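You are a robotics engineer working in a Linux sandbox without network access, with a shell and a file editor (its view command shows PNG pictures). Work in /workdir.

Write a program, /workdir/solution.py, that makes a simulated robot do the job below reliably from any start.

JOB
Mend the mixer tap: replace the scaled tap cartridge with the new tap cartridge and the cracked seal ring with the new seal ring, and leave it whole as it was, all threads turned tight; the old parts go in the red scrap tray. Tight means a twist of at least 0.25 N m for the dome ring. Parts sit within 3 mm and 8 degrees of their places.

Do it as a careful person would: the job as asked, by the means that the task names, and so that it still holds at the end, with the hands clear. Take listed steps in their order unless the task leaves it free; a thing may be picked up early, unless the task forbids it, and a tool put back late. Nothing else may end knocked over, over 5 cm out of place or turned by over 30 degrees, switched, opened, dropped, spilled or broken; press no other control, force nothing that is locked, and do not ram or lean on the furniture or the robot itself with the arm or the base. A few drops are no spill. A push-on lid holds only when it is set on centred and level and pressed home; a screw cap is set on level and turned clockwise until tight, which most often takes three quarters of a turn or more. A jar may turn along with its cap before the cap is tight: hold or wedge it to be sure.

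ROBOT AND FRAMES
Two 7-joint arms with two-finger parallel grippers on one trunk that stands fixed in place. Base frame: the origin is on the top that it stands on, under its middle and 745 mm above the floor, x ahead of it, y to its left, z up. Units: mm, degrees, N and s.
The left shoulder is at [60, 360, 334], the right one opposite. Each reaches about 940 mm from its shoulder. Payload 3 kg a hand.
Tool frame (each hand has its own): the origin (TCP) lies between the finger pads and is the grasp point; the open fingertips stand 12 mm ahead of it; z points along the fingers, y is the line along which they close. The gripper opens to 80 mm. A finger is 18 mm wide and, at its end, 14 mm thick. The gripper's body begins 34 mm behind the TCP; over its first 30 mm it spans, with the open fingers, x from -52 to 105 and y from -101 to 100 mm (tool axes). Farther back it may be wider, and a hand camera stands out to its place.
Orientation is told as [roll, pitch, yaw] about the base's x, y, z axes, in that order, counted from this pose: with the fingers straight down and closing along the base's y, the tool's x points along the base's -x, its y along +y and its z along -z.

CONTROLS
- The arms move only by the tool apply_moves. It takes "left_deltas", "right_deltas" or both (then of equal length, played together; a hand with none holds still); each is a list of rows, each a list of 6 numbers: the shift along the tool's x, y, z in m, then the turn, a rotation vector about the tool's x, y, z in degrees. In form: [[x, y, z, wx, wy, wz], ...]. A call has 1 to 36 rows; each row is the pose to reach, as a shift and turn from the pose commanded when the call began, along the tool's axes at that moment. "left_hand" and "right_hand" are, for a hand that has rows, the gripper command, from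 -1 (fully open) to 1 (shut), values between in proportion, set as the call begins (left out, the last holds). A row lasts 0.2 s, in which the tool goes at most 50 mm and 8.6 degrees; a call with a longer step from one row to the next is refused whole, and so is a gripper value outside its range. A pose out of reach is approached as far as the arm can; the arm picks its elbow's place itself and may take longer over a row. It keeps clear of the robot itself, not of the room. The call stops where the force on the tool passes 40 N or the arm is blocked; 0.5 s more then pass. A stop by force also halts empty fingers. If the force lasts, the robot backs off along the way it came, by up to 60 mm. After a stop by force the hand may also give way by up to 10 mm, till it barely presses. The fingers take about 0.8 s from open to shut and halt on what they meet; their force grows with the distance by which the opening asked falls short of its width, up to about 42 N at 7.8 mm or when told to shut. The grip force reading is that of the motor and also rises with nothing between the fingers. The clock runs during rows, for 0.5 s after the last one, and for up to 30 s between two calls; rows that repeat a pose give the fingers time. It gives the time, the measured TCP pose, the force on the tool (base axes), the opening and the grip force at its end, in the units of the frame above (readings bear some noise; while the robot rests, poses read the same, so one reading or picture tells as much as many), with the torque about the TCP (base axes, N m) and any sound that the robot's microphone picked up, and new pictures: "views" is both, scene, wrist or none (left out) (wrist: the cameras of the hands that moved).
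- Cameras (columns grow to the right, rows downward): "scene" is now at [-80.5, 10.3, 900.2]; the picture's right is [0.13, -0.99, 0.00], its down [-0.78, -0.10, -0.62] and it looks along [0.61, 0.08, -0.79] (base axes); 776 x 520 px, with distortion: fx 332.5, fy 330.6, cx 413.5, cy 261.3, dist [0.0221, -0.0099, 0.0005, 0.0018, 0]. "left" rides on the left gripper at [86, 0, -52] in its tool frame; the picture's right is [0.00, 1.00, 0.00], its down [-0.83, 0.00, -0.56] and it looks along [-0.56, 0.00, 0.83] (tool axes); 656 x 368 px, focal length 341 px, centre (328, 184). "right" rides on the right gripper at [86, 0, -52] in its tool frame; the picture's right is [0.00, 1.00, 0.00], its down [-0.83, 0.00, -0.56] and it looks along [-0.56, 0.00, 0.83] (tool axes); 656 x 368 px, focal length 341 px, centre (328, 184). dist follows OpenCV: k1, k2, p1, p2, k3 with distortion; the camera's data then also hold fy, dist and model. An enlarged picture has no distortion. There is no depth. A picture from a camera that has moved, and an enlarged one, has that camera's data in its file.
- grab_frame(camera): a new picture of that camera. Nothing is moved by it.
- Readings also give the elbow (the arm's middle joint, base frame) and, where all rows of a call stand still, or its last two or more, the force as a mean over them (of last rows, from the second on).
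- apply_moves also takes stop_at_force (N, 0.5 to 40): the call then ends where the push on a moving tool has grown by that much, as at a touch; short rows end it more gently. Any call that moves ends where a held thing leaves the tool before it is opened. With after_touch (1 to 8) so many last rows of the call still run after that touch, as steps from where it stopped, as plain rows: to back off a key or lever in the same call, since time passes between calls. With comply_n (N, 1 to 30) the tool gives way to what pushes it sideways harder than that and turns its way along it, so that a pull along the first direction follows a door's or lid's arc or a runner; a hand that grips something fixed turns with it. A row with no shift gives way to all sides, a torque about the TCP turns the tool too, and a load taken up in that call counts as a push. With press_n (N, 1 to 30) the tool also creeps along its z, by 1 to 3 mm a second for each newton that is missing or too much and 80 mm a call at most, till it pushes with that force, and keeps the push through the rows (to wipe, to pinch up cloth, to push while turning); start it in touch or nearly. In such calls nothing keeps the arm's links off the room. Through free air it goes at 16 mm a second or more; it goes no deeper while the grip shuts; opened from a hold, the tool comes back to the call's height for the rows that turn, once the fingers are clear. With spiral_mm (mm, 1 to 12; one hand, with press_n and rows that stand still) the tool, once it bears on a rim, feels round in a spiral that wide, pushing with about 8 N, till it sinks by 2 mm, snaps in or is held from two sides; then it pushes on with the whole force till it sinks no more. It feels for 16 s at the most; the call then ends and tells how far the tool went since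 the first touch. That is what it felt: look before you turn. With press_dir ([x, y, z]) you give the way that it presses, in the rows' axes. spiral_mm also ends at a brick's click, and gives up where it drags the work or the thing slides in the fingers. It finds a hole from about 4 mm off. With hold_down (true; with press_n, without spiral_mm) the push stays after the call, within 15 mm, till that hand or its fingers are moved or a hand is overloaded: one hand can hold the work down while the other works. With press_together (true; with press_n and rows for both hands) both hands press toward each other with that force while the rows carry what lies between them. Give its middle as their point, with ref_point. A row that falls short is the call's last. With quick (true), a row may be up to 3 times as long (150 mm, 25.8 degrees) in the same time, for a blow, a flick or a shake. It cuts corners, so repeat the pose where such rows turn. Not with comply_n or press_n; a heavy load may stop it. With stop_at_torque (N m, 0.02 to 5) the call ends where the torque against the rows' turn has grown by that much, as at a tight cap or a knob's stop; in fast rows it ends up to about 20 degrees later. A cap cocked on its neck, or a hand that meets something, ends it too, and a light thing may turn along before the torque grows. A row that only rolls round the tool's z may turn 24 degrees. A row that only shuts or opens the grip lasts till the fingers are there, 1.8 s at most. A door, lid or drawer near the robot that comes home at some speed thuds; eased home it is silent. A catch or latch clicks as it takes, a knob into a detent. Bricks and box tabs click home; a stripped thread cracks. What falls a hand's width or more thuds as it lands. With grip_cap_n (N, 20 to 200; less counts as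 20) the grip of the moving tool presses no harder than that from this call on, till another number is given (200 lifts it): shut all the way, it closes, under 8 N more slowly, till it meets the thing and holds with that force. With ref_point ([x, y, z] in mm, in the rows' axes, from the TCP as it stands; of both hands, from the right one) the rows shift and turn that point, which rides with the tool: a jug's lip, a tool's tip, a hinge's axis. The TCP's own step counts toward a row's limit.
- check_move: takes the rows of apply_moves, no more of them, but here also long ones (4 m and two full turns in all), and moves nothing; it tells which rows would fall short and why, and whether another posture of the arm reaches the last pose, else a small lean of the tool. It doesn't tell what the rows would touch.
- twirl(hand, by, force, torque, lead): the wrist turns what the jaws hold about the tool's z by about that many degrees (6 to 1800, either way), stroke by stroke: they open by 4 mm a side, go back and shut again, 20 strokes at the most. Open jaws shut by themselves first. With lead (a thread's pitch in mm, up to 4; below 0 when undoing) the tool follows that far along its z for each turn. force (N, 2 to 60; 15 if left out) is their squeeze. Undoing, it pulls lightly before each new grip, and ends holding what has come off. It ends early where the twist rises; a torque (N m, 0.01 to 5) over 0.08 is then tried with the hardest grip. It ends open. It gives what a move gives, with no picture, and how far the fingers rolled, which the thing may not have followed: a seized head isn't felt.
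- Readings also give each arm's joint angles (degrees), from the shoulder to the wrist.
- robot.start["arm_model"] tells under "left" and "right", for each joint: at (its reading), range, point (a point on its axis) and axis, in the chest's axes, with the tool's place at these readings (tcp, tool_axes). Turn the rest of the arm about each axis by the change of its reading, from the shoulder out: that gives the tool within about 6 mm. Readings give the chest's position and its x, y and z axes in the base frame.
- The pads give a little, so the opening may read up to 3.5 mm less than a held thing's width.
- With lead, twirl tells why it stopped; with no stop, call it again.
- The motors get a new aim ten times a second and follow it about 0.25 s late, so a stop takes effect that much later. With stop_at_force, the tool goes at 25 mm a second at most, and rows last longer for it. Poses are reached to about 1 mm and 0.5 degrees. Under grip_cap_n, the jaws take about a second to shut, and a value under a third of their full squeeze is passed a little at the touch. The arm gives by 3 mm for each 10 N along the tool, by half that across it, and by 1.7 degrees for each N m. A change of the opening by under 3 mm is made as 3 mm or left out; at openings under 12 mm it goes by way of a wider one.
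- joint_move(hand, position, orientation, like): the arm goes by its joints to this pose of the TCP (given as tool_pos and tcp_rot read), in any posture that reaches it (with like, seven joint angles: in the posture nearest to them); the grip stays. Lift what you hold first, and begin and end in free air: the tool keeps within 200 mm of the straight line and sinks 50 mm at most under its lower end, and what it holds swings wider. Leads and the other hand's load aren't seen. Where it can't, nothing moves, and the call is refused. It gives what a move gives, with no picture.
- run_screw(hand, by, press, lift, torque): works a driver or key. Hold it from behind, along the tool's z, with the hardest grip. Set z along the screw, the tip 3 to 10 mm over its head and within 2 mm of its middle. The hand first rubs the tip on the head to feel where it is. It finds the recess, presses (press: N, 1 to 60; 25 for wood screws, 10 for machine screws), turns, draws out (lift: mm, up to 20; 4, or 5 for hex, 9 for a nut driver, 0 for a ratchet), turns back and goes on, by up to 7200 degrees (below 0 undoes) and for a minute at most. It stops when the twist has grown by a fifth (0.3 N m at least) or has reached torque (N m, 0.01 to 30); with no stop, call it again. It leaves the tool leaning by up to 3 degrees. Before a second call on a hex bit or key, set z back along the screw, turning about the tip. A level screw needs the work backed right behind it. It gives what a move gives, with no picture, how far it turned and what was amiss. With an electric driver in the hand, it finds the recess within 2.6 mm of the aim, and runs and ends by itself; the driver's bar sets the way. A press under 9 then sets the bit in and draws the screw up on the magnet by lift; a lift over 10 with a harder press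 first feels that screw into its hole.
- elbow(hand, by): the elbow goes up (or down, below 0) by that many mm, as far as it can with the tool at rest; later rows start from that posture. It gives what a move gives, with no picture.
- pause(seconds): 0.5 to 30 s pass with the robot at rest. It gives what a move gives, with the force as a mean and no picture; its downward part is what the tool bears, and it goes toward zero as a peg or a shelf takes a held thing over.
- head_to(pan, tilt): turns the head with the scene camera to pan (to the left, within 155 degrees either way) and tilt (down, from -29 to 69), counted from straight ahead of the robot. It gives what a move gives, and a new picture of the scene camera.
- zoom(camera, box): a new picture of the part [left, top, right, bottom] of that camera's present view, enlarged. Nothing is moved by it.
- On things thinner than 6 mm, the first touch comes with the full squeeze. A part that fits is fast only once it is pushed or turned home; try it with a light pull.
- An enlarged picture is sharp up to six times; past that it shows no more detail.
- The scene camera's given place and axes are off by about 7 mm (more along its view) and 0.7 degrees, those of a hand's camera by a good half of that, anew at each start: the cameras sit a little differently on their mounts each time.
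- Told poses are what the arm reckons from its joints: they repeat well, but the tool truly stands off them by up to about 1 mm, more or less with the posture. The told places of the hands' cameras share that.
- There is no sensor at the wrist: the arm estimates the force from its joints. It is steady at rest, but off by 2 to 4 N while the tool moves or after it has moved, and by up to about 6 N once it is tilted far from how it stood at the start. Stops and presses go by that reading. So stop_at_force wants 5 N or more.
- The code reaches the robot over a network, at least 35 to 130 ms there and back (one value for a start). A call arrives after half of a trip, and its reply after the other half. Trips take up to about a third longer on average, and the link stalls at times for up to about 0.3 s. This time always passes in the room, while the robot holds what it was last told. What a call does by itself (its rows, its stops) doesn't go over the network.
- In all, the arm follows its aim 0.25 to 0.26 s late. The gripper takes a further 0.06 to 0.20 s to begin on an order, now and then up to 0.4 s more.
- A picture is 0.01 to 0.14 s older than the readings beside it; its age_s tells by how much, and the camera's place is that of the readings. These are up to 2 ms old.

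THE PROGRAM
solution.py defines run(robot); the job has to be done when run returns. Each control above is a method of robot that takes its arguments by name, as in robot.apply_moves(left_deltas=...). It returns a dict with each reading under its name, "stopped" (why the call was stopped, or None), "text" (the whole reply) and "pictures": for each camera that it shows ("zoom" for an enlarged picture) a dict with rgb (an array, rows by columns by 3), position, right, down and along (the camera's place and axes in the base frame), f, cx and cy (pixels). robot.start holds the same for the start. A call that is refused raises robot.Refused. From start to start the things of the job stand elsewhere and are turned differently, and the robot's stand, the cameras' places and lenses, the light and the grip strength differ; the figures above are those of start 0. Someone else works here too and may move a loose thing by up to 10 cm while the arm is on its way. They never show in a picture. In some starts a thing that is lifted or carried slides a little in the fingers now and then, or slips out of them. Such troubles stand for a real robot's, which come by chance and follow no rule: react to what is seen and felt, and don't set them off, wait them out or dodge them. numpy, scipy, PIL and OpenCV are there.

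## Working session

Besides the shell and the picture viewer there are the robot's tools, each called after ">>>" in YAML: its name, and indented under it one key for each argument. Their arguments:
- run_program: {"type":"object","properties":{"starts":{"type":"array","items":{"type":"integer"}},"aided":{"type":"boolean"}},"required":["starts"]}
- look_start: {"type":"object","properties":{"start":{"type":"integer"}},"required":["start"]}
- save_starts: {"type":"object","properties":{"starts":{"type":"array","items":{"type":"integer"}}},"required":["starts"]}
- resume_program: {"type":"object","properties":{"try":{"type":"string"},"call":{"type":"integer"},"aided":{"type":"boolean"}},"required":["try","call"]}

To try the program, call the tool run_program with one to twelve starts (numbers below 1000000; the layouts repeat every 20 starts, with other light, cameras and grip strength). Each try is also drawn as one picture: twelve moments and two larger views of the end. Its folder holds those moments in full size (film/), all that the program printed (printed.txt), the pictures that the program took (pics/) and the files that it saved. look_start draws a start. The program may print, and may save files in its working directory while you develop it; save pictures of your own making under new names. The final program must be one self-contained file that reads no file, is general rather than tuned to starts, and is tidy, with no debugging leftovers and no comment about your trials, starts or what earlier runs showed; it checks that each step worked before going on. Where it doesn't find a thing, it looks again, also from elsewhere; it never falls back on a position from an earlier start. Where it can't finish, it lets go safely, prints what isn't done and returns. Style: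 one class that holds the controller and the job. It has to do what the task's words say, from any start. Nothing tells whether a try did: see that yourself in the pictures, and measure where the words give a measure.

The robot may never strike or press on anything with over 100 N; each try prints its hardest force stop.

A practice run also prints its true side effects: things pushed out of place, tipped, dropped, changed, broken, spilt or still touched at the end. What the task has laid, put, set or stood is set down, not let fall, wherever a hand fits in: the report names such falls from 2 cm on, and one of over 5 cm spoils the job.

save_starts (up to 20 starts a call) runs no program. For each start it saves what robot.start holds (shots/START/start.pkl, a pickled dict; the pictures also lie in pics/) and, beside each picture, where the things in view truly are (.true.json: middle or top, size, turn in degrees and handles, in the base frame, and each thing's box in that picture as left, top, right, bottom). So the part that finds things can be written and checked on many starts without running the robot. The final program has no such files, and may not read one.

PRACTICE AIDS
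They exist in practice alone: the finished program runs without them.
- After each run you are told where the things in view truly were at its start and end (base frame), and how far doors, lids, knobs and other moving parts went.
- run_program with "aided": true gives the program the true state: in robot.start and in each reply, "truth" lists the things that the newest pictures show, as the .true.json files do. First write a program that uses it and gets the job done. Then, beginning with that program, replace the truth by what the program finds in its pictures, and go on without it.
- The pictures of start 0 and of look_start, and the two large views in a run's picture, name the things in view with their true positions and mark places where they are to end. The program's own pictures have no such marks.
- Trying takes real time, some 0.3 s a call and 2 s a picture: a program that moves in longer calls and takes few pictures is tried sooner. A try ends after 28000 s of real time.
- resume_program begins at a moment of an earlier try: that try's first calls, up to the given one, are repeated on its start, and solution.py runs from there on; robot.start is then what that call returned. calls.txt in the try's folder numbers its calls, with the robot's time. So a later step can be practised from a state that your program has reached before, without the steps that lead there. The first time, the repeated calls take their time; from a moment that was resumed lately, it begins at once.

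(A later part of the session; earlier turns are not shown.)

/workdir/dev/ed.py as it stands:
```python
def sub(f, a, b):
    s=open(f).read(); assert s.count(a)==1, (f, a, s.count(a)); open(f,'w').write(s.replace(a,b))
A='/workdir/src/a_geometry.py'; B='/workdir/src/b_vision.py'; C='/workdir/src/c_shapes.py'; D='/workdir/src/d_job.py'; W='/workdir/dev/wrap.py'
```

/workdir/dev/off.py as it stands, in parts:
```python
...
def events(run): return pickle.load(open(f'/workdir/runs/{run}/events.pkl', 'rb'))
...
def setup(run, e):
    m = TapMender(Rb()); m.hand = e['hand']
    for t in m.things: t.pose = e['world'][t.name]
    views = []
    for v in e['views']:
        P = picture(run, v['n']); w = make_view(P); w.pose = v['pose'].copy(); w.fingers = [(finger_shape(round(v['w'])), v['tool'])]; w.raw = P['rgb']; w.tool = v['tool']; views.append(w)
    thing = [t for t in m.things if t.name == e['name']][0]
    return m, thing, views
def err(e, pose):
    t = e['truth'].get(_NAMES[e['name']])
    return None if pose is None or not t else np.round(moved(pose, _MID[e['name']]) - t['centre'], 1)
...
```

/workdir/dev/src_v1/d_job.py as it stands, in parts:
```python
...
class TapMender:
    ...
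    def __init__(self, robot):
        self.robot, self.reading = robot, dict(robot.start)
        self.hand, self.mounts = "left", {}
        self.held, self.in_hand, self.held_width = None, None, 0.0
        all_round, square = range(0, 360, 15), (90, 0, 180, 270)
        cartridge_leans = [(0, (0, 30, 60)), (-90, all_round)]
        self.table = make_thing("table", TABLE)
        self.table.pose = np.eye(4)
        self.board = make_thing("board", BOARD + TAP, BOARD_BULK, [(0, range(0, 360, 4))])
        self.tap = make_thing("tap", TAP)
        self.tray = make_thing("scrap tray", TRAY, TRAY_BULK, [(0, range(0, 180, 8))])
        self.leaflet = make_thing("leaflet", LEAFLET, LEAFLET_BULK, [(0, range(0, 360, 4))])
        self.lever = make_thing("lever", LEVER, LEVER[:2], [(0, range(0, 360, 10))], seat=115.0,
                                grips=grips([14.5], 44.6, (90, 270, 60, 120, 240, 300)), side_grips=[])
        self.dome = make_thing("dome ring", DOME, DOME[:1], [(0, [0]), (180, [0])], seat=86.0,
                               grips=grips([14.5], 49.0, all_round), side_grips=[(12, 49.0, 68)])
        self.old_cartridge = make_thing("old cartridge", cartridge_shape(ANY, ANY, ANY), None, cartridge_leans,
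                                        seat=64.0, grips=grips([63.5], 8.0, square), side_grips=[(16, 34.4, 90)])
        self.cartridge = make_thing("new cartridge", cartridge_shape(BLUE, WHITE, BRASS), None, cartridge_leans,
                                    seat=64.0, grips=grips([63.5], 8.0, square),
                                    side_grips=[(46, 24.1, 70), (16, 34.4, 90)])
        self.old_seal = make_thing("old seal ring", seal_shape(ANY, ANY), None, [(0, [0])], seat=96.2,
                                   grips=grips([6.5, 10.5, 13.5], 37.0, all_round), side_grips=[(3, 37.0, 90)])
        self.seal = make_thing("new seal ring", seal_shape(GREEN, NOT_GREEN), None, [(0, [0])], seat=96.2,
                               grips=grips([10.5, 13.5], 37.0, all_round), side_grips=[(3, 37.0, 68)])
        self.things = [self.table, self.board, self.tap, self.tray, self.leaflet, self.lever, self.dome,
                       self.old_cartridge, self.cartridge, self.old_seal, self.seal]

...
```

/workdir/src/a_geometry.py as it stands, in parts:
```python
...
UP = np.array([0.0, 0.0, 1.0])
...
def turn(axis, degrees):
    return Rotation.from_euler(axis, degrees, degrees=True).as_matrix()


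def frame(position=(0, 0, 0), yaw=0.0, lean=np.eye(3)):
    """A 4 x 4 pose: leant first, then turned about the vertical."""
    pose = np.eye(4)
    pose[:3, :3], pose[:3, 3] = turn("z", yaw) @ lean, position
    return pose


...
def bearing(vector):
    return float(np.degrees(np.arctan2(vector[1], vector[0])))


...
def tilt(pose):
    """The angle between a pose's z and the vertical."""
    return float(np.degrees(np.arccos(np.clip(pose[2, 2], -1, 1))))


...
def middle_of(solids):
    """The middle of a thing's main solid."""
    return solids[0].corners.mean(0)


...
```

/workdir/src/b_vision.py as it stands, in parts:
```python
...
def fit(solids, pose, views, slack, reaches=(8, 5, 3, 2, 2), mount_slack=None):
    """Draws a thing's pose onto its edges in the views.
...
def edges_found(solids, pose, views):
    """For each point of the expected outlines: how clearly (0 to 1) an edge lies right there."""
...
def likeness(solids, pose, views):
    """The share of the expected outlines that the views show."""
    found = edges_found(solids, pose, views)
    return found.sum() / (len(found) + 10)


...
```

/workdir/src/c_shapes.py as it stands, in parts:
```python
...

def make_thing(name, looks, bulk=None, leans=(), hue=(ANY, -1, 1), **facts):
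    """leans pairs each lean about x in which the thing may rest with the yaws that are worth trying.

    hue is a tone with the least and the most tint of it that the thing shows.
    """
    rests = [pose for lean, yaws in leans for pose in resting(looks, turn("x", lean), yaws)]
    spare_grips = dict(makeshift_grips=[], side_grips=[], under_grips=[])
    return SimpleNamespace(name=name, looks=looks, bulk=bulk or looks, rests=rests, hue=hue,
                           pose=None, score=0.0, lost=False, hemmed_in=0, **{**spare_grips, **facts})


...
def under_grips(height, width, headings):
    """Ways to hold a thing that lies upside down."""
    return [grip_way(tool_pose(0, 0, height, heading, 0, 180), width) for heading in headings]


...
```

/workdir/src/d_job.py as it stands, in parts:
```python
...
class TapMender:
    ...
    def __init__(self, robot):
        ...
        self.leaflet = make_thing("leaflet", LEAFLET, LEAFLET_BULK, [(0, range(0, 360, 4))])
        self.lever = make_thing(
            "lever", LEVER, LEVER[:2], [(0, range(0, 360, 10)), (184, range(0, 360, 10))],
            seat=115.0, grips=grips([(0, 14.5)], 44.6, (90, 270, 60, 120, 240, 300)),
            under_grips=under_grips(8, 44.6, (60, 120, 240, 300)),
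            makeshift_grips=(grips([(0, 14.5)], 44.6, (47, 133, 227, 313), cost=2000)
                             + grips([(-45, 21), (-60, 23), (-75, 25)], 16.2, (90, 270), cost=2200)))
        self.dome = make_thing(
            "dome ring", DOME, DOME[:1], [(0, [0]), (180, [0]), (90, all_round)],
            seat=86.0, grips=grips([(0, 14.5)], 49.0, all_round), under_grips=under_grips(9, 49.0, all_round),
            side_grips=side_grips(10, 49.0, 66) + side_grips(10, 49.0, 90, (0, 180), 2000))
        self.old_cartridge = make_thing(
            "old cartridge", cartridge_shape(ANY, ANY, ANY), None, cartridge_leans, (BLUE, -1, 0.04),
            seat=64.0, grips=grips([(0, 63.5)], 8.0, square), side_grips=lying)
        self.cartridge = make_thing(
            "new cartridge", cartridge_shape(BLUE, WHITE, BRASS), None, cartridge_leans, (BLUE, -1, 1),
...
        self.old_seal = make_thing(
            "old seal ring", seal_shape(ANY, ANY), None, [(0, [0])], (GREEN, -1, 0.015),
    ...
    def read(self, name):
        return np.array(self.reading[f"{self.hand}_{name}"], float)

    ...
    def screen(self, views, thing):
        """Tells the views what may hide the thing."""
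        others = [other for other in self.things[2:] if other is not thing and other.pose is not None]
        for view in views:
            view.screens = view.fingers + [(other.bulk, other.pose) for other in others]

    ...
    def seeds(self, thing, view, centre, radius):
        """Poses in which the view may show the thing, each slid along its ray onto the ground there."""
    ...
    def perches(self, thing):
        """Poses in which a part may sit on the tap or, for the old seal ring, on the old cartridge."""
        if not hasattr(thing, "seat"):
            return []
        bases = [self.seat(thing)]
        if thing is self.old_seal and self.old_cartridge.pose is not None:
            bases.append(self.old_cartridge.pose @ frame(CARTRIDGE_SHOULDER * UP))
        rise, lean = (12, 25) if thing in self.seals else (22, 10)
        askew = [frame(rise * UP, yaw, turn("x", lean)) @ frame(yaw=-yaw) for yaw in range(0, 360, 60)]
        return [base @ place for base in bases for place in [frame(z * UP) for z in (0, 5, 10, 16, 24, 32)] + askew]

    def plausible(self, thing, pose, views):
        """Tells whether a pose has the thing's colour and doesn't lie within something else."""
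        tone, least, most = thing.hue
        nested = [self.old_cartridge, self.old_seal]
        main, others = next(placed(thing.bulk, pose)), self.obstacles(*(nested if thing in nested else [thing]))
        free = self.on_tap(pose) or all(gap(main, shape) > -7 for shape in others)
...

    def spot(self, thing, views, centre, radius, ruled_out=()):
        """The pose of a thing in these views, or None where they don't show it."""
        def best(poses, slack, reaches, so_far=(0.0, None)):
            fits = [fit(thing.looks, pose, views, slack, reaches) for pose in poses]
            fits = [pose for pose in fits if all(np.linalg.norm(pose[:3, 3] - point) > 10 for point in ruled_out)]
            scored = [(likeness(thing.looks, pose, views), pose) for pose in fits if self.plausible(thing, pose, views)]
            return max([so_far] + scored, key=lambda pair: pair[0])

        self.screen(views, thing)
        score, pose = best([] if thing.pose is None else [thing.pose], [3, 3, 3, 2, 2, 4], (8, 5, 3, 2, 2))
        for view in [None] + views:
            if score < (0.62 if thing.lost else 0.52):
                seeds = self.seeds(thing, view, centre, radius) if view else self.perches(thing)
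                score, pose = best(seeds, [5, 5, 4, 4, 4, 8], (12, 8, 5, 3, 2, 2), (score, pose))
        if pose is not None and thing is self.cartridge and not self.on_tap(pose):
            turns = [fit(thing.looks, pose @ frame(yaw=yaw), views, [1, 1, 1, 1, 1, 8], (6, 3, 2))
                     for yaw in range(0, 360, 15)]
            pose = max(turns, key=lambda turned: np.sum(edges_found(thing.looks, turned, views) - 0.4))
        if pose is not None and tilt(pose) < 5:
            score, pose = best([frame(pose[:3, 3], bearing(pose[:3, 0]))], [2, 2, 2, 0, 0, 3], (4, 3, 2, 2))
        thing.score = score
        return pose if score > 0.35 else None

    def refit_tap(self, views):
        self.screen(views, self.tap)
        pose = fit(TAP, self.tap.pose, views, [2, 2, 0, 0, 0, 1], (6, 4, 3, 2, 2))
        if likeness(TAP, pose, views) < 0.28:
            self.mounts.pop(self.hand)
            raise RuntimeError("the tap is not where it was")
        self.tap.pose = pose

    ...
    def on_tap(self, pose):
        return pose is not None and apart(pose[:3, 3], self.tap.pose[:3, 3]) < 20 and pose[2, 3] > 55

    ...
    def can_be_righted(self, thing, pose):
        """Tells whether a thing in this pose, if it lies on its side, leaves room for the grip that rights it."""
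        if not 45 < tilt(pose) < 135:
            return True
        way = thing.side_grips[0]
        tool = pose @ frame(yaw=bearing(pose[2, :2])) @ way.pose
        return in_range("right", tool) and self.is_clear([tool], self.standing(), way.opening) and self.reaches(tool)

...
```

```bash
cd /workdir/dev; python3 - <<'E'
from ed import *
s=open(D).read()
a=s.index('    def spot(self'); b=s.index('    def refit_tap(self')
s=s[:a]+'''    def spot(self, thing, views, centre, radius, ruled_out=()):
        """The pose of a thing in these views, or None where they don't show it."""
        def ranked(poses, slack, reaches, so_far=()):
            fits = [fit(thing.looks, pose, views, slack, reaches) for pose in poses]
            scored = [(likeness(thing.looks, pose, views), pose) for pose in fits if self.plausible(thing, pose, views)
                      and all(np.linalg.norm(pose[:3, 3] - point) > 10 for point in ruled_out)]
            return sorted([*so_far, *scored], key=lambda pair: -pair[0]) or [(0.0, None)]

        self.screen(views, thing)
        loosely = [5, 5, 4, 4, 4, 8], (12, 8, 5, 3, 2, 2)
        found = ranked([] if thing.pose is None else [thing.pose], [3, 3, 3, 2, 2, 4], (8, 5, 3, 2, 2))
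        for view in [None] + views:
            if found[0][0] < (0.62 if thing.lost else 0.52):
                found = ranked(self.seeds(thing, view, centre, radius) if view else self.perches(thing), *loosely, found)
        if thing.lost and found[0][0] < 0.55:
            found = ranked([pose for score, level in found[:3] if score for pose in tipped(thing, level)], *loosely, found)
        score, pose = found[0]
        if score and thing is self.cartridge and not self.on_tap(pose):
            turns = [fit(thing.looks, pose @ frame(yaw=yaw), views, [1, 1, 1, 1, 1, 8], (6, 3, 2))
                     for yaw in range(0, 360, 15)]
            pose = max(turns, key=lambda turned: np.sum(edges_found(thing.looks, turned, views) - 0.4))
        if score and tilt(pose) < 5:
            score, pose = ranked([frame(pose[:3, 3], bearing(pose[:3, 0]))], [2, 2, 2, 0, 0, 3], (4, 3, 2, 2))[0]
        thing.score = score
        return pose if score > 0.35 else None

'''+s[b:]
open(D,'w').write(s)
sub(D,'''[(0, [0]), (180, [0]), (90, all_round)],''','''[(0, [0]), (180, [0])],''')
sub(D,'''under_grips=under_grips(9, 49.0, all_round),
            side_grips=side_grips(10, 49.0, 66) + side_grips(10, 49.0, 90, (0, 180), 2000))''','''under_grips=under_grips(9, 49.0, all_round))''')
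sub(D,'''        askew = [frame(rise * UP, yaw, turn("x", lean)) @ frame(yaw=-yaw) for yaw in range(0, 360, 60)]
        return [base @ place for base in bases for place in [frame(z * UP) for z in (0, 5, 10, 16, 24, 32)] + askew]''',
'''        places = [frame(z * UP) for z in (0, 5, 10, 16, 24, 32)] + leant_all_round(rise, lean)
        return [base @ place for base in bases for place in places]''')
sub(C,'''def make_thing(''','''def leant_all_round(rise, lean):
    return [frame(rise * UP, yaw, turn("x", lean)) @ frame(yaw=-yaw) for yaw in range(0, 360, 60)]


def tipped(thing, pose):
    """Poses near a level one in which a thing, either way up, leans on an edge."""
    middle = frame(middle_of(thing.looks))
    centre = frame((pose @ middle)[:3, 3])
    poses = [pose] + [pose @ middle @ frame(lean=turn("y", 180)) @ np.linalg.inv(middle)] * bool(thing.under_grips)
    return [centre @ place @ np.linalg.inv(centre) @ level for level in poses for place in leant_all_round(4, 20)]


def make_thing(''')
sub(D,'''        if not 45 < tilt(pose) < 135:''','''        if not (thing.side_grips and 45 < tilt(pose) < 135):''')
E
cat > t9.py <<'E'
exec(open('off.py').read())
run='053_start22'
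ev=[e for e in events(run) if e['kind']=='spot' and e['name']=='dome ring']
for e in ev[:12]:
    m,t,views=setup(run,e); t.lost=True; t.pose=None
    t0=time.time(); p=m.spot(t,views,m.tap.pose[:3,3],450)
    print(len(views),err(e,p),p is not None and round(tilt(p)),round(t.score,2),round(time.time()-t0,1))
E
python3 t9.py
```

```text
2 [-2.4 -0.1 -5.9] 157 0.53 3.5
4 [ 0.5 -0.9  0.1] 157 0.62 7.5
4 [-0.1 -1.   0.7] 160 0.53 7.3
4 [ 1.  -1.9  1.1] 157 0.5 6.9
2 [525.8  71.3  -5. ] 180 0.36 2.0
2 None False 0.29 2.4
2 None False 0.14 2.8
4 [-3.1 -2.1 -3.7] 156 0.55 7.0
2 [82.7 19.9  8.4] 0 0.45 2.9
2 [-0.1 -0.1 -0.6] 159 0.58 2.7
4 [-0.5 -1.2  0. ] 159 0.52 7.2
4 [-2.7 -2.4 -1.8] 157 0.46 6.9
```

```bash
cd /workdir; ls; wc -l src/*.py; cat mk.sh; ls dev; ls runs | tail -8
```

```text
dev
m_scene.png
mk.sh
pics
runs
shots
solution.py
src
start0
v.png
v2.png
  141 src/a_geometry.py
  194 src/b_vision.py
  189 src/c_shapes.py
  890 src/d_job.py
 1414 total
#!/bin/bash
cd /workdir
if [ "$1" = final ]; then cat src/*.py > solution.py; else cat src/*.py dev/wrap.py "$@" > solution.py; fi
python3 -c "
import ast;ast.parse(open('solution.py').read())
exec(open('solution.py').read().replace(\"open('dev.txt', 'w')\",'None'))"
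base.py
cal.pkl
d1.py
d2.py
d3.py
d4.py
d5.py
d6.py
d7.py
d8.py
d9.py
data.py
drop.py
e1.py
e10.py
e11.py
e12.py
e13.py
e14.py
e15.py
e16.py
e17.py
e2.py
e3.py
e4.py
e5.py
e6.py
e7.py
e8.py
e9.py
ed.py
fate.py
g1.py
g2.py
g3.py
g4.py
g5.py
g6.py
g7.py
geo.py
h1.py
h2.py
h3.py
lay.py
lib.py
mont.py
o1
o2
off.py
opt.py
src_bak1
src_v1
t1.py
t2.py
t3.py
t4.py
t5.py
t6.py
t7.py
t8.py
t9.py
v1.py
v2.py
v3.py
wrap.py
046_start25
047_start22
048_start22
049_start22
050_start20
051_start25
052_start25
053_start22
```

```bash
cd /workdir; sed -n 1,450p src/d_job.py
```

```text
# ---------------------------------------------------------------- the job

class TapMender:
    """Drives the arms and does the job. The right hand works; the left fetches what is out of its reach."""

    def __init__(self, robot):
        self.robot, self.reading, self.mounts = robot, dict(robot.start), {}
        self.hand, self.aim, self.sounds = "left", None, ""
        self.held, self.in_hand, self.way = None, None, None
        all_round, square = range(0, 360, 15), (90, 0, 180, 270)
        cartridge_leans = [(0, (0, 30, 60)), (-90, all_round)]
        lying = (side_grips(16, 34.4, 90, (0, 180), 2000) + side_grips(34, 67.6, 90, (90, 270), 2300, give=6)
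                 + side_grips(16, 50.0, 90, (45, 135, 225, 315), 2600, give=19))
        self.table = make_thing("table", TABLE)
        self.table.pose = np.eye(4)
        self.board = make_thing("board", BOARD + TAP, BOARD_BULK, [(0, range(0, 360, 4))])
        self.tap = make_thing("tap", TAP)
        self.tray = make_thing("scrap tray", TRAY, TRAY_BULK, [(0, range(0, 180, 8))])
        self.leaflet = make_thing("leaflet", LEAFLET, LEAFLET_BULK, [(0, range(0, 360, 4))])
        self.lever = make_thing(
            "lever", LEVER, LEVER[:2], [(0, range(0, 360, 10)), (184, range(0, 360, 10))],
            seat=115.0, grips=grips([(0, 14.5)], 44.6, (90, 270, 60, 120, 240, 300)),
            under_grips=under_grips(8, 44.6, (60, 120, 240, 300)),
            makeshift_grips=(grips([(0, 14.5)], 44.6, (47, 133, 227, 313), cost=2000)
                             + grips([(-45, 21), (-60, 23), (-75, 25)], 16.2, (90, 270), cost=2200)))
        self.dome = make_thing(
            "dome ring", DOME, DOME[:1], [(0, [0]), (180, [0])],
            seat=86.0, grips=grips([(0, 14.5)], 49.0, all_round), under_grips=under_grips(9, 49.0, all_round))
        self.old_cartridge = make_thing(
            "old cartridge", cartridge_shape(ANY, ANY, ANY), None, cartridge_leans, (BLUE, -1, 0.04),
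            seat=64.0, grips=grips([(0, 63.5)], 8.0, square), side_grips=lying)
        self.cartridge = make_thing(
            "new cartridge", cartridge_shape(BLUE, WHITE, BRASS), None, cartridge_leans, (BLUE, -1, 1),
            seat=64.0, grips=grips([(0, 63.5)], 8.0, square), side_grips=side_grips(46, 24.1, 70) + lying)
        self.old_seal = make_thing(
            "old seal ring", seal_shape(ANY, ANY), None, [(0, [0])], (GREEN, -1, 0.015),
            seat=96.2, grips=grips([(0, 8), (0, 11.7)], 37.0, all_round, give=27),
            side_grips=side_grips(3, 37.0, 90, (0, 180), give=27))
        self.seal = make_thing(
            "new seal ring", seal_shape(GREEN, NOT_GREEN), None, [(0, [0])], (GREEN, 0.015, 1),
            seat=96.2, grips=grips([(0, 8), (0, 11.7)], 37.0, all_round, give=22),
            side_grips=side_grips(3, 37.0, 70, give=22),
            wall_grips=grips([(0, 14.5)], 7.7, all_round, aside=14.1, spare=6.6))
        self.parts = [self.lever, self.dome, self.old_cartridge, self.cartridge, self.old_seal, self.seal]
        self.things = [self.table, self.board, self.tap, self.tray, self.leaflet] + self.parts
        self.seals, self.stack = self.parts[4:], [self.cartridge, self.seal, self.dome, self.lever]
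        self.jobs = [self.old_seal, self.old_cartridge] + self.stack + [self.tray]
        self.surveyed, self.done, self.tries = False, [], 0

    # ------------------------------------------------------------ driving the hand in use

    @staticmethod
    def require(condition, trouble):
        if not condition:
            raise RuntimeError(trouble)

    def read(self, name):
        return np.array(self.reading[f"{self.hand}_{name}"], float)

    def tool(self):
        attitude = Rotation.from_euler("xyz", self.read("tcp_rot"), degrees=True).as_matrix()
        return frame(self.read("tool_pos"), 0, attitude @ DOWN)

    def heading(self):
        return posture(self.hand, self.aim)[3]

    def elbow_swing(self):
        return abs(self.read("joint angles")[2])

    def pressing(self):
        return np.linalg.norm(self.read("wrist_force")) > 5.5

    def play(self, rows, **options):
        """Plays rows and keeps track of the commanded pose and the load; tells whether the call was stopped."""
        reply = self.robot.apply_moves(**{f"{self.hand}_deltas": rows}, **options)
        self.reading.update(reply)
        self.sounds += str(reply.get("heard") or "")
        stopped, thing = bool(self.reading["stopped"]), self.held
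        aim = after_row(self.aim, rows[-1])
        self.aim = after_row(aim, row_to(aim, self.tool()), 1.0 if stopped else 0.0 if self.pressing() else 0.35)
        if thing:
            thing.pose = self.tool() @ self.in_hand
            if self.read("grip_width") < self.way.widths[0]:
                self.lose(thing)
        return stopped

    def lose(self, thing):
        """Notes that the held part has fallen, and may have knocked those below it."""
        self.held = None
        for part in [thing] + self.neighbours(thing):
            part.lost = True
        raise RuntimeError(f"the {thing.name} slipped out of the fingers")

    def move(self, goals, step=40.0, **options):
        """Leads the tool through these poses, dwelling at the corners; tells whether it was stopped on the way."""
        path = [pose for here, there in zip([self.aim] + goals, goals)
                for pose in between(self.hand, here, there, step) + [there]][:-1]
        while path:
            rows = [row_to(self.aim, pose) for pose in path[:36]]
            count = next((k for k, row in enumerate(rows) if np.linalg.norm(row[3:]) > 165), len(rows))
            if self.play(rows[:count], **options):
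                return True
            path = path[count:]
        return False

    def feel(self, goal, step=5.0, force=12):
        """Goes toward a pose until the tool meets something; gives the height by which it stays above it."""
        self.move([goal], step, stop_at_force=force)
        return self.tool()[2, 3] - goal[2, 3]

    def roll(self, degrees, rise=0.0, step=20.0, **options):
        """Turns the upright tool anticlockwise about its axis; tells whether it was stopped."""
        shares = np.linspace(0, 1, int(np.ceil(abs(degrees) / step)) + 1)[1:]
        return self.play([[0, 0, -rise * share / 1000, 0, 0, -degrees * share] for share in shares], **options)

    def set_opening(self, opening):
        self.play([[0.0] * 6], **{f"{self.hand}_hand": float(np.clip(1 - opening / 40, -1, 1))})

    def relax(self):
        """Gives way until the tool no longer presses on anything."""
        for _ in range(3):
            if self.pressing():
                self.move([frame(self.read("wrist_force") / [7, 7, 3.3]) @ self.aim], 3)

    def let_go(self):
        self.relax()
        self.held = None
        if self.way:
            self.set_opening(self.way.opening)
            self.way = None

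    # ------------------------------------------------------------ keeping clear

    def obstacles(self, *without):
        return [shape for thing in self.things if thing.pose is not None and thing not in without
                for shape in placed(thing.bulk, thing.pose)]

    def standing(self):
        """The obstacles that rise above the board."""
        return [shape for shape in self.obstacles(self.held) if shape.high[2] > BOARD_TOP + 2]

    def arm_parts(self, tool, opening):
        return [*placed(finger_shape(round(opening)) + PALM, tool), *placed(SLEEVE, forearm_pose(self.hand, tool))]

    def load_parts(self, tool):
        return list(placed(self.held.bulk, tool @ self.in_hand)) if self.held else []

    def is_clear(self, tools, obstacles, opening):
        return all(gap(part, shape) > 12 for tool in tools
                   for part in self.arm_parts(tool, opening) + self.load_parts(tool) for shape in obstacles)

    def travel(self, goal):
        """Goes up, across and down to a pose, no higher than it takes to pass everything."""
        obstacles, opening = self.obstacles(self.held), float(self.read("grip_width"))
        for height in range(100, 420, 10):
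            over = [raised(pose, max(0, height - pose[2, 3])) for pose in (self.aim, goal)]
            if self.is_clear(over + between(self.hand, *over, 15), obstacles, opening):
                corners = [pose for pose, last in zip(over + [goal], [self.aim] + over) if not np.allclose(pose, last)]
                self.require(not self.move(corners, 25 if self.held else 40), "the arm was stopped on its way")
                self.require(np.linalg.norm(self.tool()[:3, 3] - goal[:3, 3]) < 8, "the arm fell short")
                return
        raise RuntimeError("there is no clear way for the hand")

    def reaches(self, goal):
        rows = [row_to(self.aim, pose) for pose in between(self.hand, self.aim, goal, 100)[::-3][::-1]]
        return "fall short" not in self.robot.check_move(**{f"{self.hand}_deltas": rows})["text"]

    def choose(self, options, thing, level, room, suits=lambda tool: True):
        """The best of (cost, tool pose, opening, tag) options at which the hand and its load fit in.

        What rises above the level and is nearer than room adds to the cost.
        """
        obstacles, best, least = self.obstacles(thing), None, np.inf
        standing = np.array([shape.high[2] > level + 2 for shape in obstacles])
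        for cost, tool, opening, tag in sorted(options, key=lambda option: option[0]):
            if cost >= least or not in_range(self.hand, tool):
                continue
            for rise in (0, 25, 60):
                arm, load = self.arm_parts(raised(tool, rise), opening), self.load_parts(raised(tool, rise))
                gaps = np.array([min(gap(part, shape) for part in (arm + load if high else arm))
                                 for shape, high in zip(obstacles, standing)])
                cost += np.sum(np.maximum(room - gaps[standing], 0) ** 2) if gaps.min() > 1 else np.inf
                if cost >= least:
                    break
            if cost < least and suits(tool) and (tilt(tool) > 165 or self.reaches(tool)):
                best, least = (tool, tag), cost
        self.require(best, f"there is no room for the hand at the {thing.name}")
        return best

    def park(self):
        """Takes the arm out of the way, by its joints if the elbow has wandered aside."""
        place = [560.0, 520.0 if self.hand == "left" else -520.0, 400.0]
        if self.elbow_swing() < 70:
            self.travel(tool_pose(*place, 0))
        if self.elbow_swing() > 45:
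            self.move([raised(self.aim, place[2] - self.aim[2, 3])])
            self.reading.update(self.robot.joint_move(hand=self.hand, position=place, orientation=[0, 0, 0],
                                                      like=[0, 0, 0, 115, 0, 70, 0]))
            self.aim = self.tool()

    def switch(self, hand, way=None, in_hand=None):
        self.hand, self.way, self.in_hand = hand, way, in_hand
        self.aim = self.tool()

    def use(self, hand):
        """Hands the work to this arm, with the other one out of the way."""
        if hand != self.hand:
            self.park()
            self.switch(hand)

    # ------------------------------------------------------------ looking

    def look(self):
        view = make_view(self.robot.grab_frame(camera=self.hand)["pictures"][self.hand], self.mounts.get(self.hand))
        view.fingers = [(finger_shape(round(float(self.read("grip_width")))), self.tool())]
        return view

    def look_round(self, point, headings):
        """Views from as near a point as the arm turns freely at, at headings from the wrist's middle."""
        views, obstacles, outward = [], self.obstacles(), at_height(point - SHOULDERS[self.hand], 0)
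        span = np.linalg.norm(outward)
        point = point + outward * (np.clip(span, 300 + 0.7 * point[2], 796) / span - 1)
        headings = middle_heading(self.hand, point) + np.array(headings)
        for heading in headings[::1 if self.heading() < headings.mean() else -1]:
            goal = tool_pose(*point, heading)
            while not self.is_clear([goal], obstacles, 80):
                goal = raised(goal, 10)
            self.travel(goal)
            if self.read("grip_width") < 75:
                self.set_opening(80)
            views.append(self.look())
        return views

    def screen(self, views, thing):
        """Tells the views what may hide the thing."""
        others = [other for other in self.things[2:] if other is not thing and other.pose is not None]
        for view in views:
            view.screens = view.fingers + [(other.bulk, other.pose) for other in others]

    def ground(self, point):
        """The height of the flat top on which something would come to lie at this point."""
        tops = [shape for thing in (self.board, self.tap, self.tray) if thing.pose is not None
                for shape in placed(thing.bulk[:2 if thing is self.board else 1], thing.pose)]
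        return max((top.high[2] for top in tops if (top.planes @ np.r_[point[:2], top.high[2] - 1.5, 1]).max() < 0),
                   default=0.0)

    def at_hand(self, places):
        """Tells which places lie on the board or on the table close to it, ahead of the robot."""
        x, y, _ = np.moveaxis(moved(np.linalg.inv(self.board.pose), places), -1, 0)
        return (np.abs(x) < 400) & (y > -200) & (y < 400) & (places[..., 0] > 120)

    def seeds(self, thing, view, centre, radius):
        """Poses in which the view may show the thing, each slid along its ray onto the ground there."""
        def allowed(places):
            near = (np.linalg.norm(places[..., :2] - centre[:2], axis=-1) < radius) & self.at_hand(places)
            for other in (self.leaflet, self.tap):
                if other is not thing and other.pose is not None:
                    near[near] = ~hidden(places[near], view.pose[:3, 3], other.bulk, other.pose)
            return near

        for pose in search(thing.looks, [raised(rest, BOARD_TOP) for rest in thing.rests], view, allowed):
            middle = moved(pose, middle_of(thing.looks))
            ray = middle - view.pose[:3, 3]
            yield frame(ray / ray[2] * (self.ground(middle) - BOARD_TOP)) @ pose

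    def perches(self, thing):
        """Poses in which a part may sit on the tap or, for the old seal ring, on the old cartridge."""
        if not hasattr(thing, "seat"):
            return []
        bases = [self.seat(thing)]
        if thing is self.old_seal and self.old_cartridge.pose is not None:
            bases.append(self.old_cartridge.pose @ frame(CARTRIDGE_SHOULDER * UP))
        rise, lean = (12, 25) if thing in self.seals else (22, 10)
        places = [frame(z * UP) for z in (0, 5, 10, 16, 24, 32)] + leant_all_round(rise, lean)
        return [base @ place for base in bases for place in places]

    def plausible(self, thing, pose, views):
        """Tells whether a pose has the thing's colour and doesn't lie within something else."""
        tone, least, most = thing.hue
        nested = [self.old_cartridge, self.old_seal]
        main, others = next(placed(thing.bulk, pose)), self.obstacles(*(nested if thing in nested else [thing]))
        free = self.on_tap(pose) or all(gap(main, shape) > -7 for shape in others)
        return free and self.at_hand(pose[:3, 3]) and least < tint(thing.looks, pose, views, tone) < most

    def spot(self, thing, views, centre, radius, ruled_out=()):
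        """The pose of a thing in these views, or None where they don't show it."""
        def ranked(poses, slack, reaches, so_far=()):
            fits = [fit(thing.looks, pose, views, slack, reaches) for pose in poses]
            scored = [(likeness(thing.looks, pose, views), pose) for pose in fits if self.plausible(thing, pose, views)
                      and all(np.linalg.norm(pose[:3, 3] - point) > 10 for point in ruled_out)]
            return sorted([*so_far, *scored], key=lambda pair: -pair[0]) or [(0.0, None)]

        self.screen(views, thing)
        loosely = [5, 5, 4, 4, 4, 8], (12, 8, 5, 3, 2, 2)
        found = ranked([] if thing.pose is None else [thing.pose], [3, 3, 3, 2, 2, 4], (8, 5, 3, 2, 2))
        for view in [None] + views:
            if found[0][0] < (0.62 if thing.lost else 0.52):
                found = ranked(self.seeds(thing, view, centre, radius) if view else self.perches(thing), *loosely, found)
        if thing.lost and found[0][0] < 0.55:
            found = ranked([pose for score, level in found[:3] if score for pose in tipped(thing, level)], *loosely, found)
        score, pose = found[0]
        if score and thing is self.cartridge and not self.on_tap(pose):
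            turns = [fit(thing.looks, pose @ frame(yaw=yaw), views, [1, 1, 1, 1, 1, 8], (6, 3, 2))
                     for yaw in range(0, 360, 15)]
            pose = max(turns, key=lambda turned: np.sum(edges_found(thing.looks, turned, views) - 0.4))
        if score and tilt(pose) < 5:
            score, pose = ranked([frame(pose[:3, 3], bearing(pose[:3, 0]))], [2, 2, 2, 0, 0, 3], (4, 3, 2, 2))[0]
        thing.score = score
        return pose if score > 0.35 else None

    def refit_tap(self, views):
        self.screen(views, self.tap)
        pose = fit(TAP, self.tap.pose, views, [2, 2, 0, 0, 0, 1], (6, 4, 3, 2, 2))
        if likeness(TAP, pose, views) < 0.28:
            self.mounts.pop(self.hand)
            raise RuntimeError("the tap is not where it was")
        self.tap.pose = pose

    def inspect(self, thing, hand):
        """Looks at a thing from close by and from several sides; tells whether it is there."""
        for _ in range(3):
            middle = moved(thing.pose, middle_of(thing.looks))
            at_tap = apart(middle, self.tap.pose[:3, 3]) < 30
            suits = (apart(middle, SHOULDERS[hand]) < 796) != (thing.hemmed_in % 2)
            self.use(hand if suits else other_hand(hand))
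            if self.hand not in self.mounts:
                self.calibrate()
            height = max(100, moved(thing.pose, corners_of(thing.looks))[:, 2].max() + 55, 170 * (thing is self.tray))
            headings = (-100, 0, 100) if thing is self.cartridge and not at_tap else (-30, 60)
            views = self.look_round(at_height(self.tap.pose[:3, 3] if at_tap else middle, height), headings)
            if at_tap:
                self.refit_tap(views)
            if thing is self.tap:
                return True
            thing.pose = self.spot(thing, views, middle, 160)
            if thing.pose is None:
                return False
            if np.linalg.norm(moved(thing.pose, middle_of(thing.looks)) - middle) < 25:
                return True
        return False

    def locate(self, thing, hand="right"):
        """Finds a thing, from elsewhere if it isn't where it was; ends with this hand over it if it reaches."""
        expected, finds, ruled_out = thing.pose, [], []
        lookouts = [] if expected is None else [None, at_height(expected[:3, 3], 240)]
        for lookout in lookouts + [moved(self.tap.pose, (along, 0, 300)) for along in (0, 140, -120)]:
            if lookout is not None:
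                thing.lost = True
                self.use("right")
                thing.pose = self.spot(thing, self.look_round(lookout, ALL_SIDES), lookout, 450, ruled_out)
            if thing.pose is not None:
                ruled_out.append(thing.pose[:3, 3])
                if self.inspect(thing, hand):
                    finds.append((thing.score, thing.pose))
                    if thing.score > 0.47 or not thing.lost and np.linalg.norm((thing.pose - expected)[:3, 3]) < 4:
                        break
        thing.score, thing.pose = max(finds, key=lambda find: find[0], default=(0.0, None))
        self.require(finds, f"the {thing.name} is not to be seen")
        thing.lost = False

    def confirm(self, thing):
        """Takes a last look, from where the hand is, that a thing hasn't been moved."""
        view = self.look()
        self.screen([view], thing)
        pose = fit(thing.looks, thing.pose, [view], [0.5, 0.5, 0, 0, 0, 0.5], (6, 4, 3, 2))
        there = self.on_tap(pose) or likeness(thing.looks, pose, [view]) > 0.55 * thing.score
        self.require(there, f"the {thing.name} has moved")
        thing.pose = pose

    def find_board(self):
        """Finds the board roughly with the head's camera; gives the view that showed it."""
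        height, width = self.robot.start["pictures"]["scene"]["rgb"].shape[:2]
        solids = [BOARD[0], TAP[0]]
        for pan in (None, 0, 35, -35):
            if pan is not None:
                self.robot.head_to(pan=pan, tilt=52)
            view = make_view(self.robot.zoom(camera="scene", box=[0, 0, width, height])["pictures"]["zoom"])
            seeds = search(solids, self.board.rests, view, lambda p: (np.abs(p[..., :2] - [500, 0]) < 400).all(-1))
            fits = [fit(solids, raised(pose, -pose[2, 3]), [view], [10, 10, 0, 0, 0, 4], (5, 3, 2)) for pose in seeds]
            scores = [likeness(solids, pose, [view]) for pose in fits]
            if max(scores, default=0) > 0.22:
                self.board.pose = self.tap.pose = fits[int(np.argmax(scores))]
                return view
        raise RuntimeError("the tap's board is not to be seen")

    def calibrate(self):
        """Measures the tap's place together with the mounting error of the hand's camera; gives the views."""
        views, pose = [], self.board.pose
        self.mounts.pop(self.hand, None)
        for height, reaches in ((300, (32, 24, 16, 10, 6, 4, 3)), (200, (12, 8, 5, 3, 2, 2))):
            views += self.look_round(moved(pose, height * UP), ALL_SIDES)
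            self.screen(views, self.tap)
            for view in views:
                view.pose = view.told @ np.linalg.inv(views[0].told) @ views[0].pose
                view.screens.append(([lathe([(25, 60), (25, 140)], sides=12)], pose))
            pose = fit(self.board.looks, pose, views, [10, 10, 0, 0, 0, 3], reaches, [4, 4, 5, 0.5, 0.5, 0.5])
            self.require(likeness(self.board.looks, pose, views) > 0.3, "the hand's camera doesn't show the tap")
        if self.hand == "right":
            self.board.pose = self.tap.pose = pose
        self.mounts[self.hand] = np.linalg.inv(views[0].told) @ views[0].pose
        return views

    # ------------------------------------------------------------ handling the parts

    def seat(self, thing, rise=0.0):
        return self.tap.pose @ frame((thing.seat + rise) * UP)

    def is_keyed(self, thing):
        return thing is self.lever or thing is self.cartridge

    def on_tap(self, pose):
        return pose is not None and apart(pose[:3, 3], self.tap.pose[:3, 3]) < 20 and pose[2, 3] > 55

    def is_seated(self, thing, rise=1.5):
        if not self.on_tap(thing.pose):
            return False
        off = np.linalg.inv(self.seat(thing)) @ thing.pose
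        askew = self.is_keyed(thing) and abs(bearing(off[:3, 0])) > 6
        return np.hypot(*off[:2, 3]) < 2.2 and -2 < off[2, 3] < rise and tilt(off) < 5 and not askew

    def in_tray(self, thing):
        x, y, z = moved(np.linalg.inv(self.tray.pose) @ thing.pose, middle_of(thing.looks))
        return abs(x) < 58 and abs(y) < 38 and z < 30

    def is_riding(self):
        """Tells whether the old seal ring sits on the old cartridge's neck."""
        if self.old_seal.pose is None or self.old_cartridge.pose is None:
            return False
        x, y, z = moved(np.linalg.inv(self.old_cartridge.pose), self.old_seal.pose[:3, 3])
        return np.hypot(x, y) < 12 and 25 < z < 70

    def neighbours(self, thing):
        """The loose parts that lie close to a thing, the nearest first."""
        loose = [(apart(part.pose[:3, 3], thing.pose[:3, 3]), part) for part in self.parts
                 if part is not thing and part.pose is not None and not self.on_tap(part.pose)]
        return [part for span, part in sorted(loose, key=lambda pair: pair[0]) if span < 90]

    def grip_options(self, thing):
        on_stand = thing is self.seal and thing.pose[2, 3] > BOARD_TOP + 5 and not self.on_tap(thing.pose)
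        ways = thing.wall_grips if on_stand else thing.grips + thing.makeshift_grips
        if tilt(thing.pose) > 135:
            ways = thing.under_grips
        elif tilt(thing.pose) > 45:
            above = frame(yaw=bearing(thing.pose[2, :2]))
            ways = [altered(way, above @ way.pose) for way in thing.side_grips]
        leaning = [altered(way, way.pose @ frame(lean=turn("y", pitch)), 3000) for way in ways for pitch in (-18, 18)]
        for way in ways + leaning:
            tool = thing.pose @ way.pose
```

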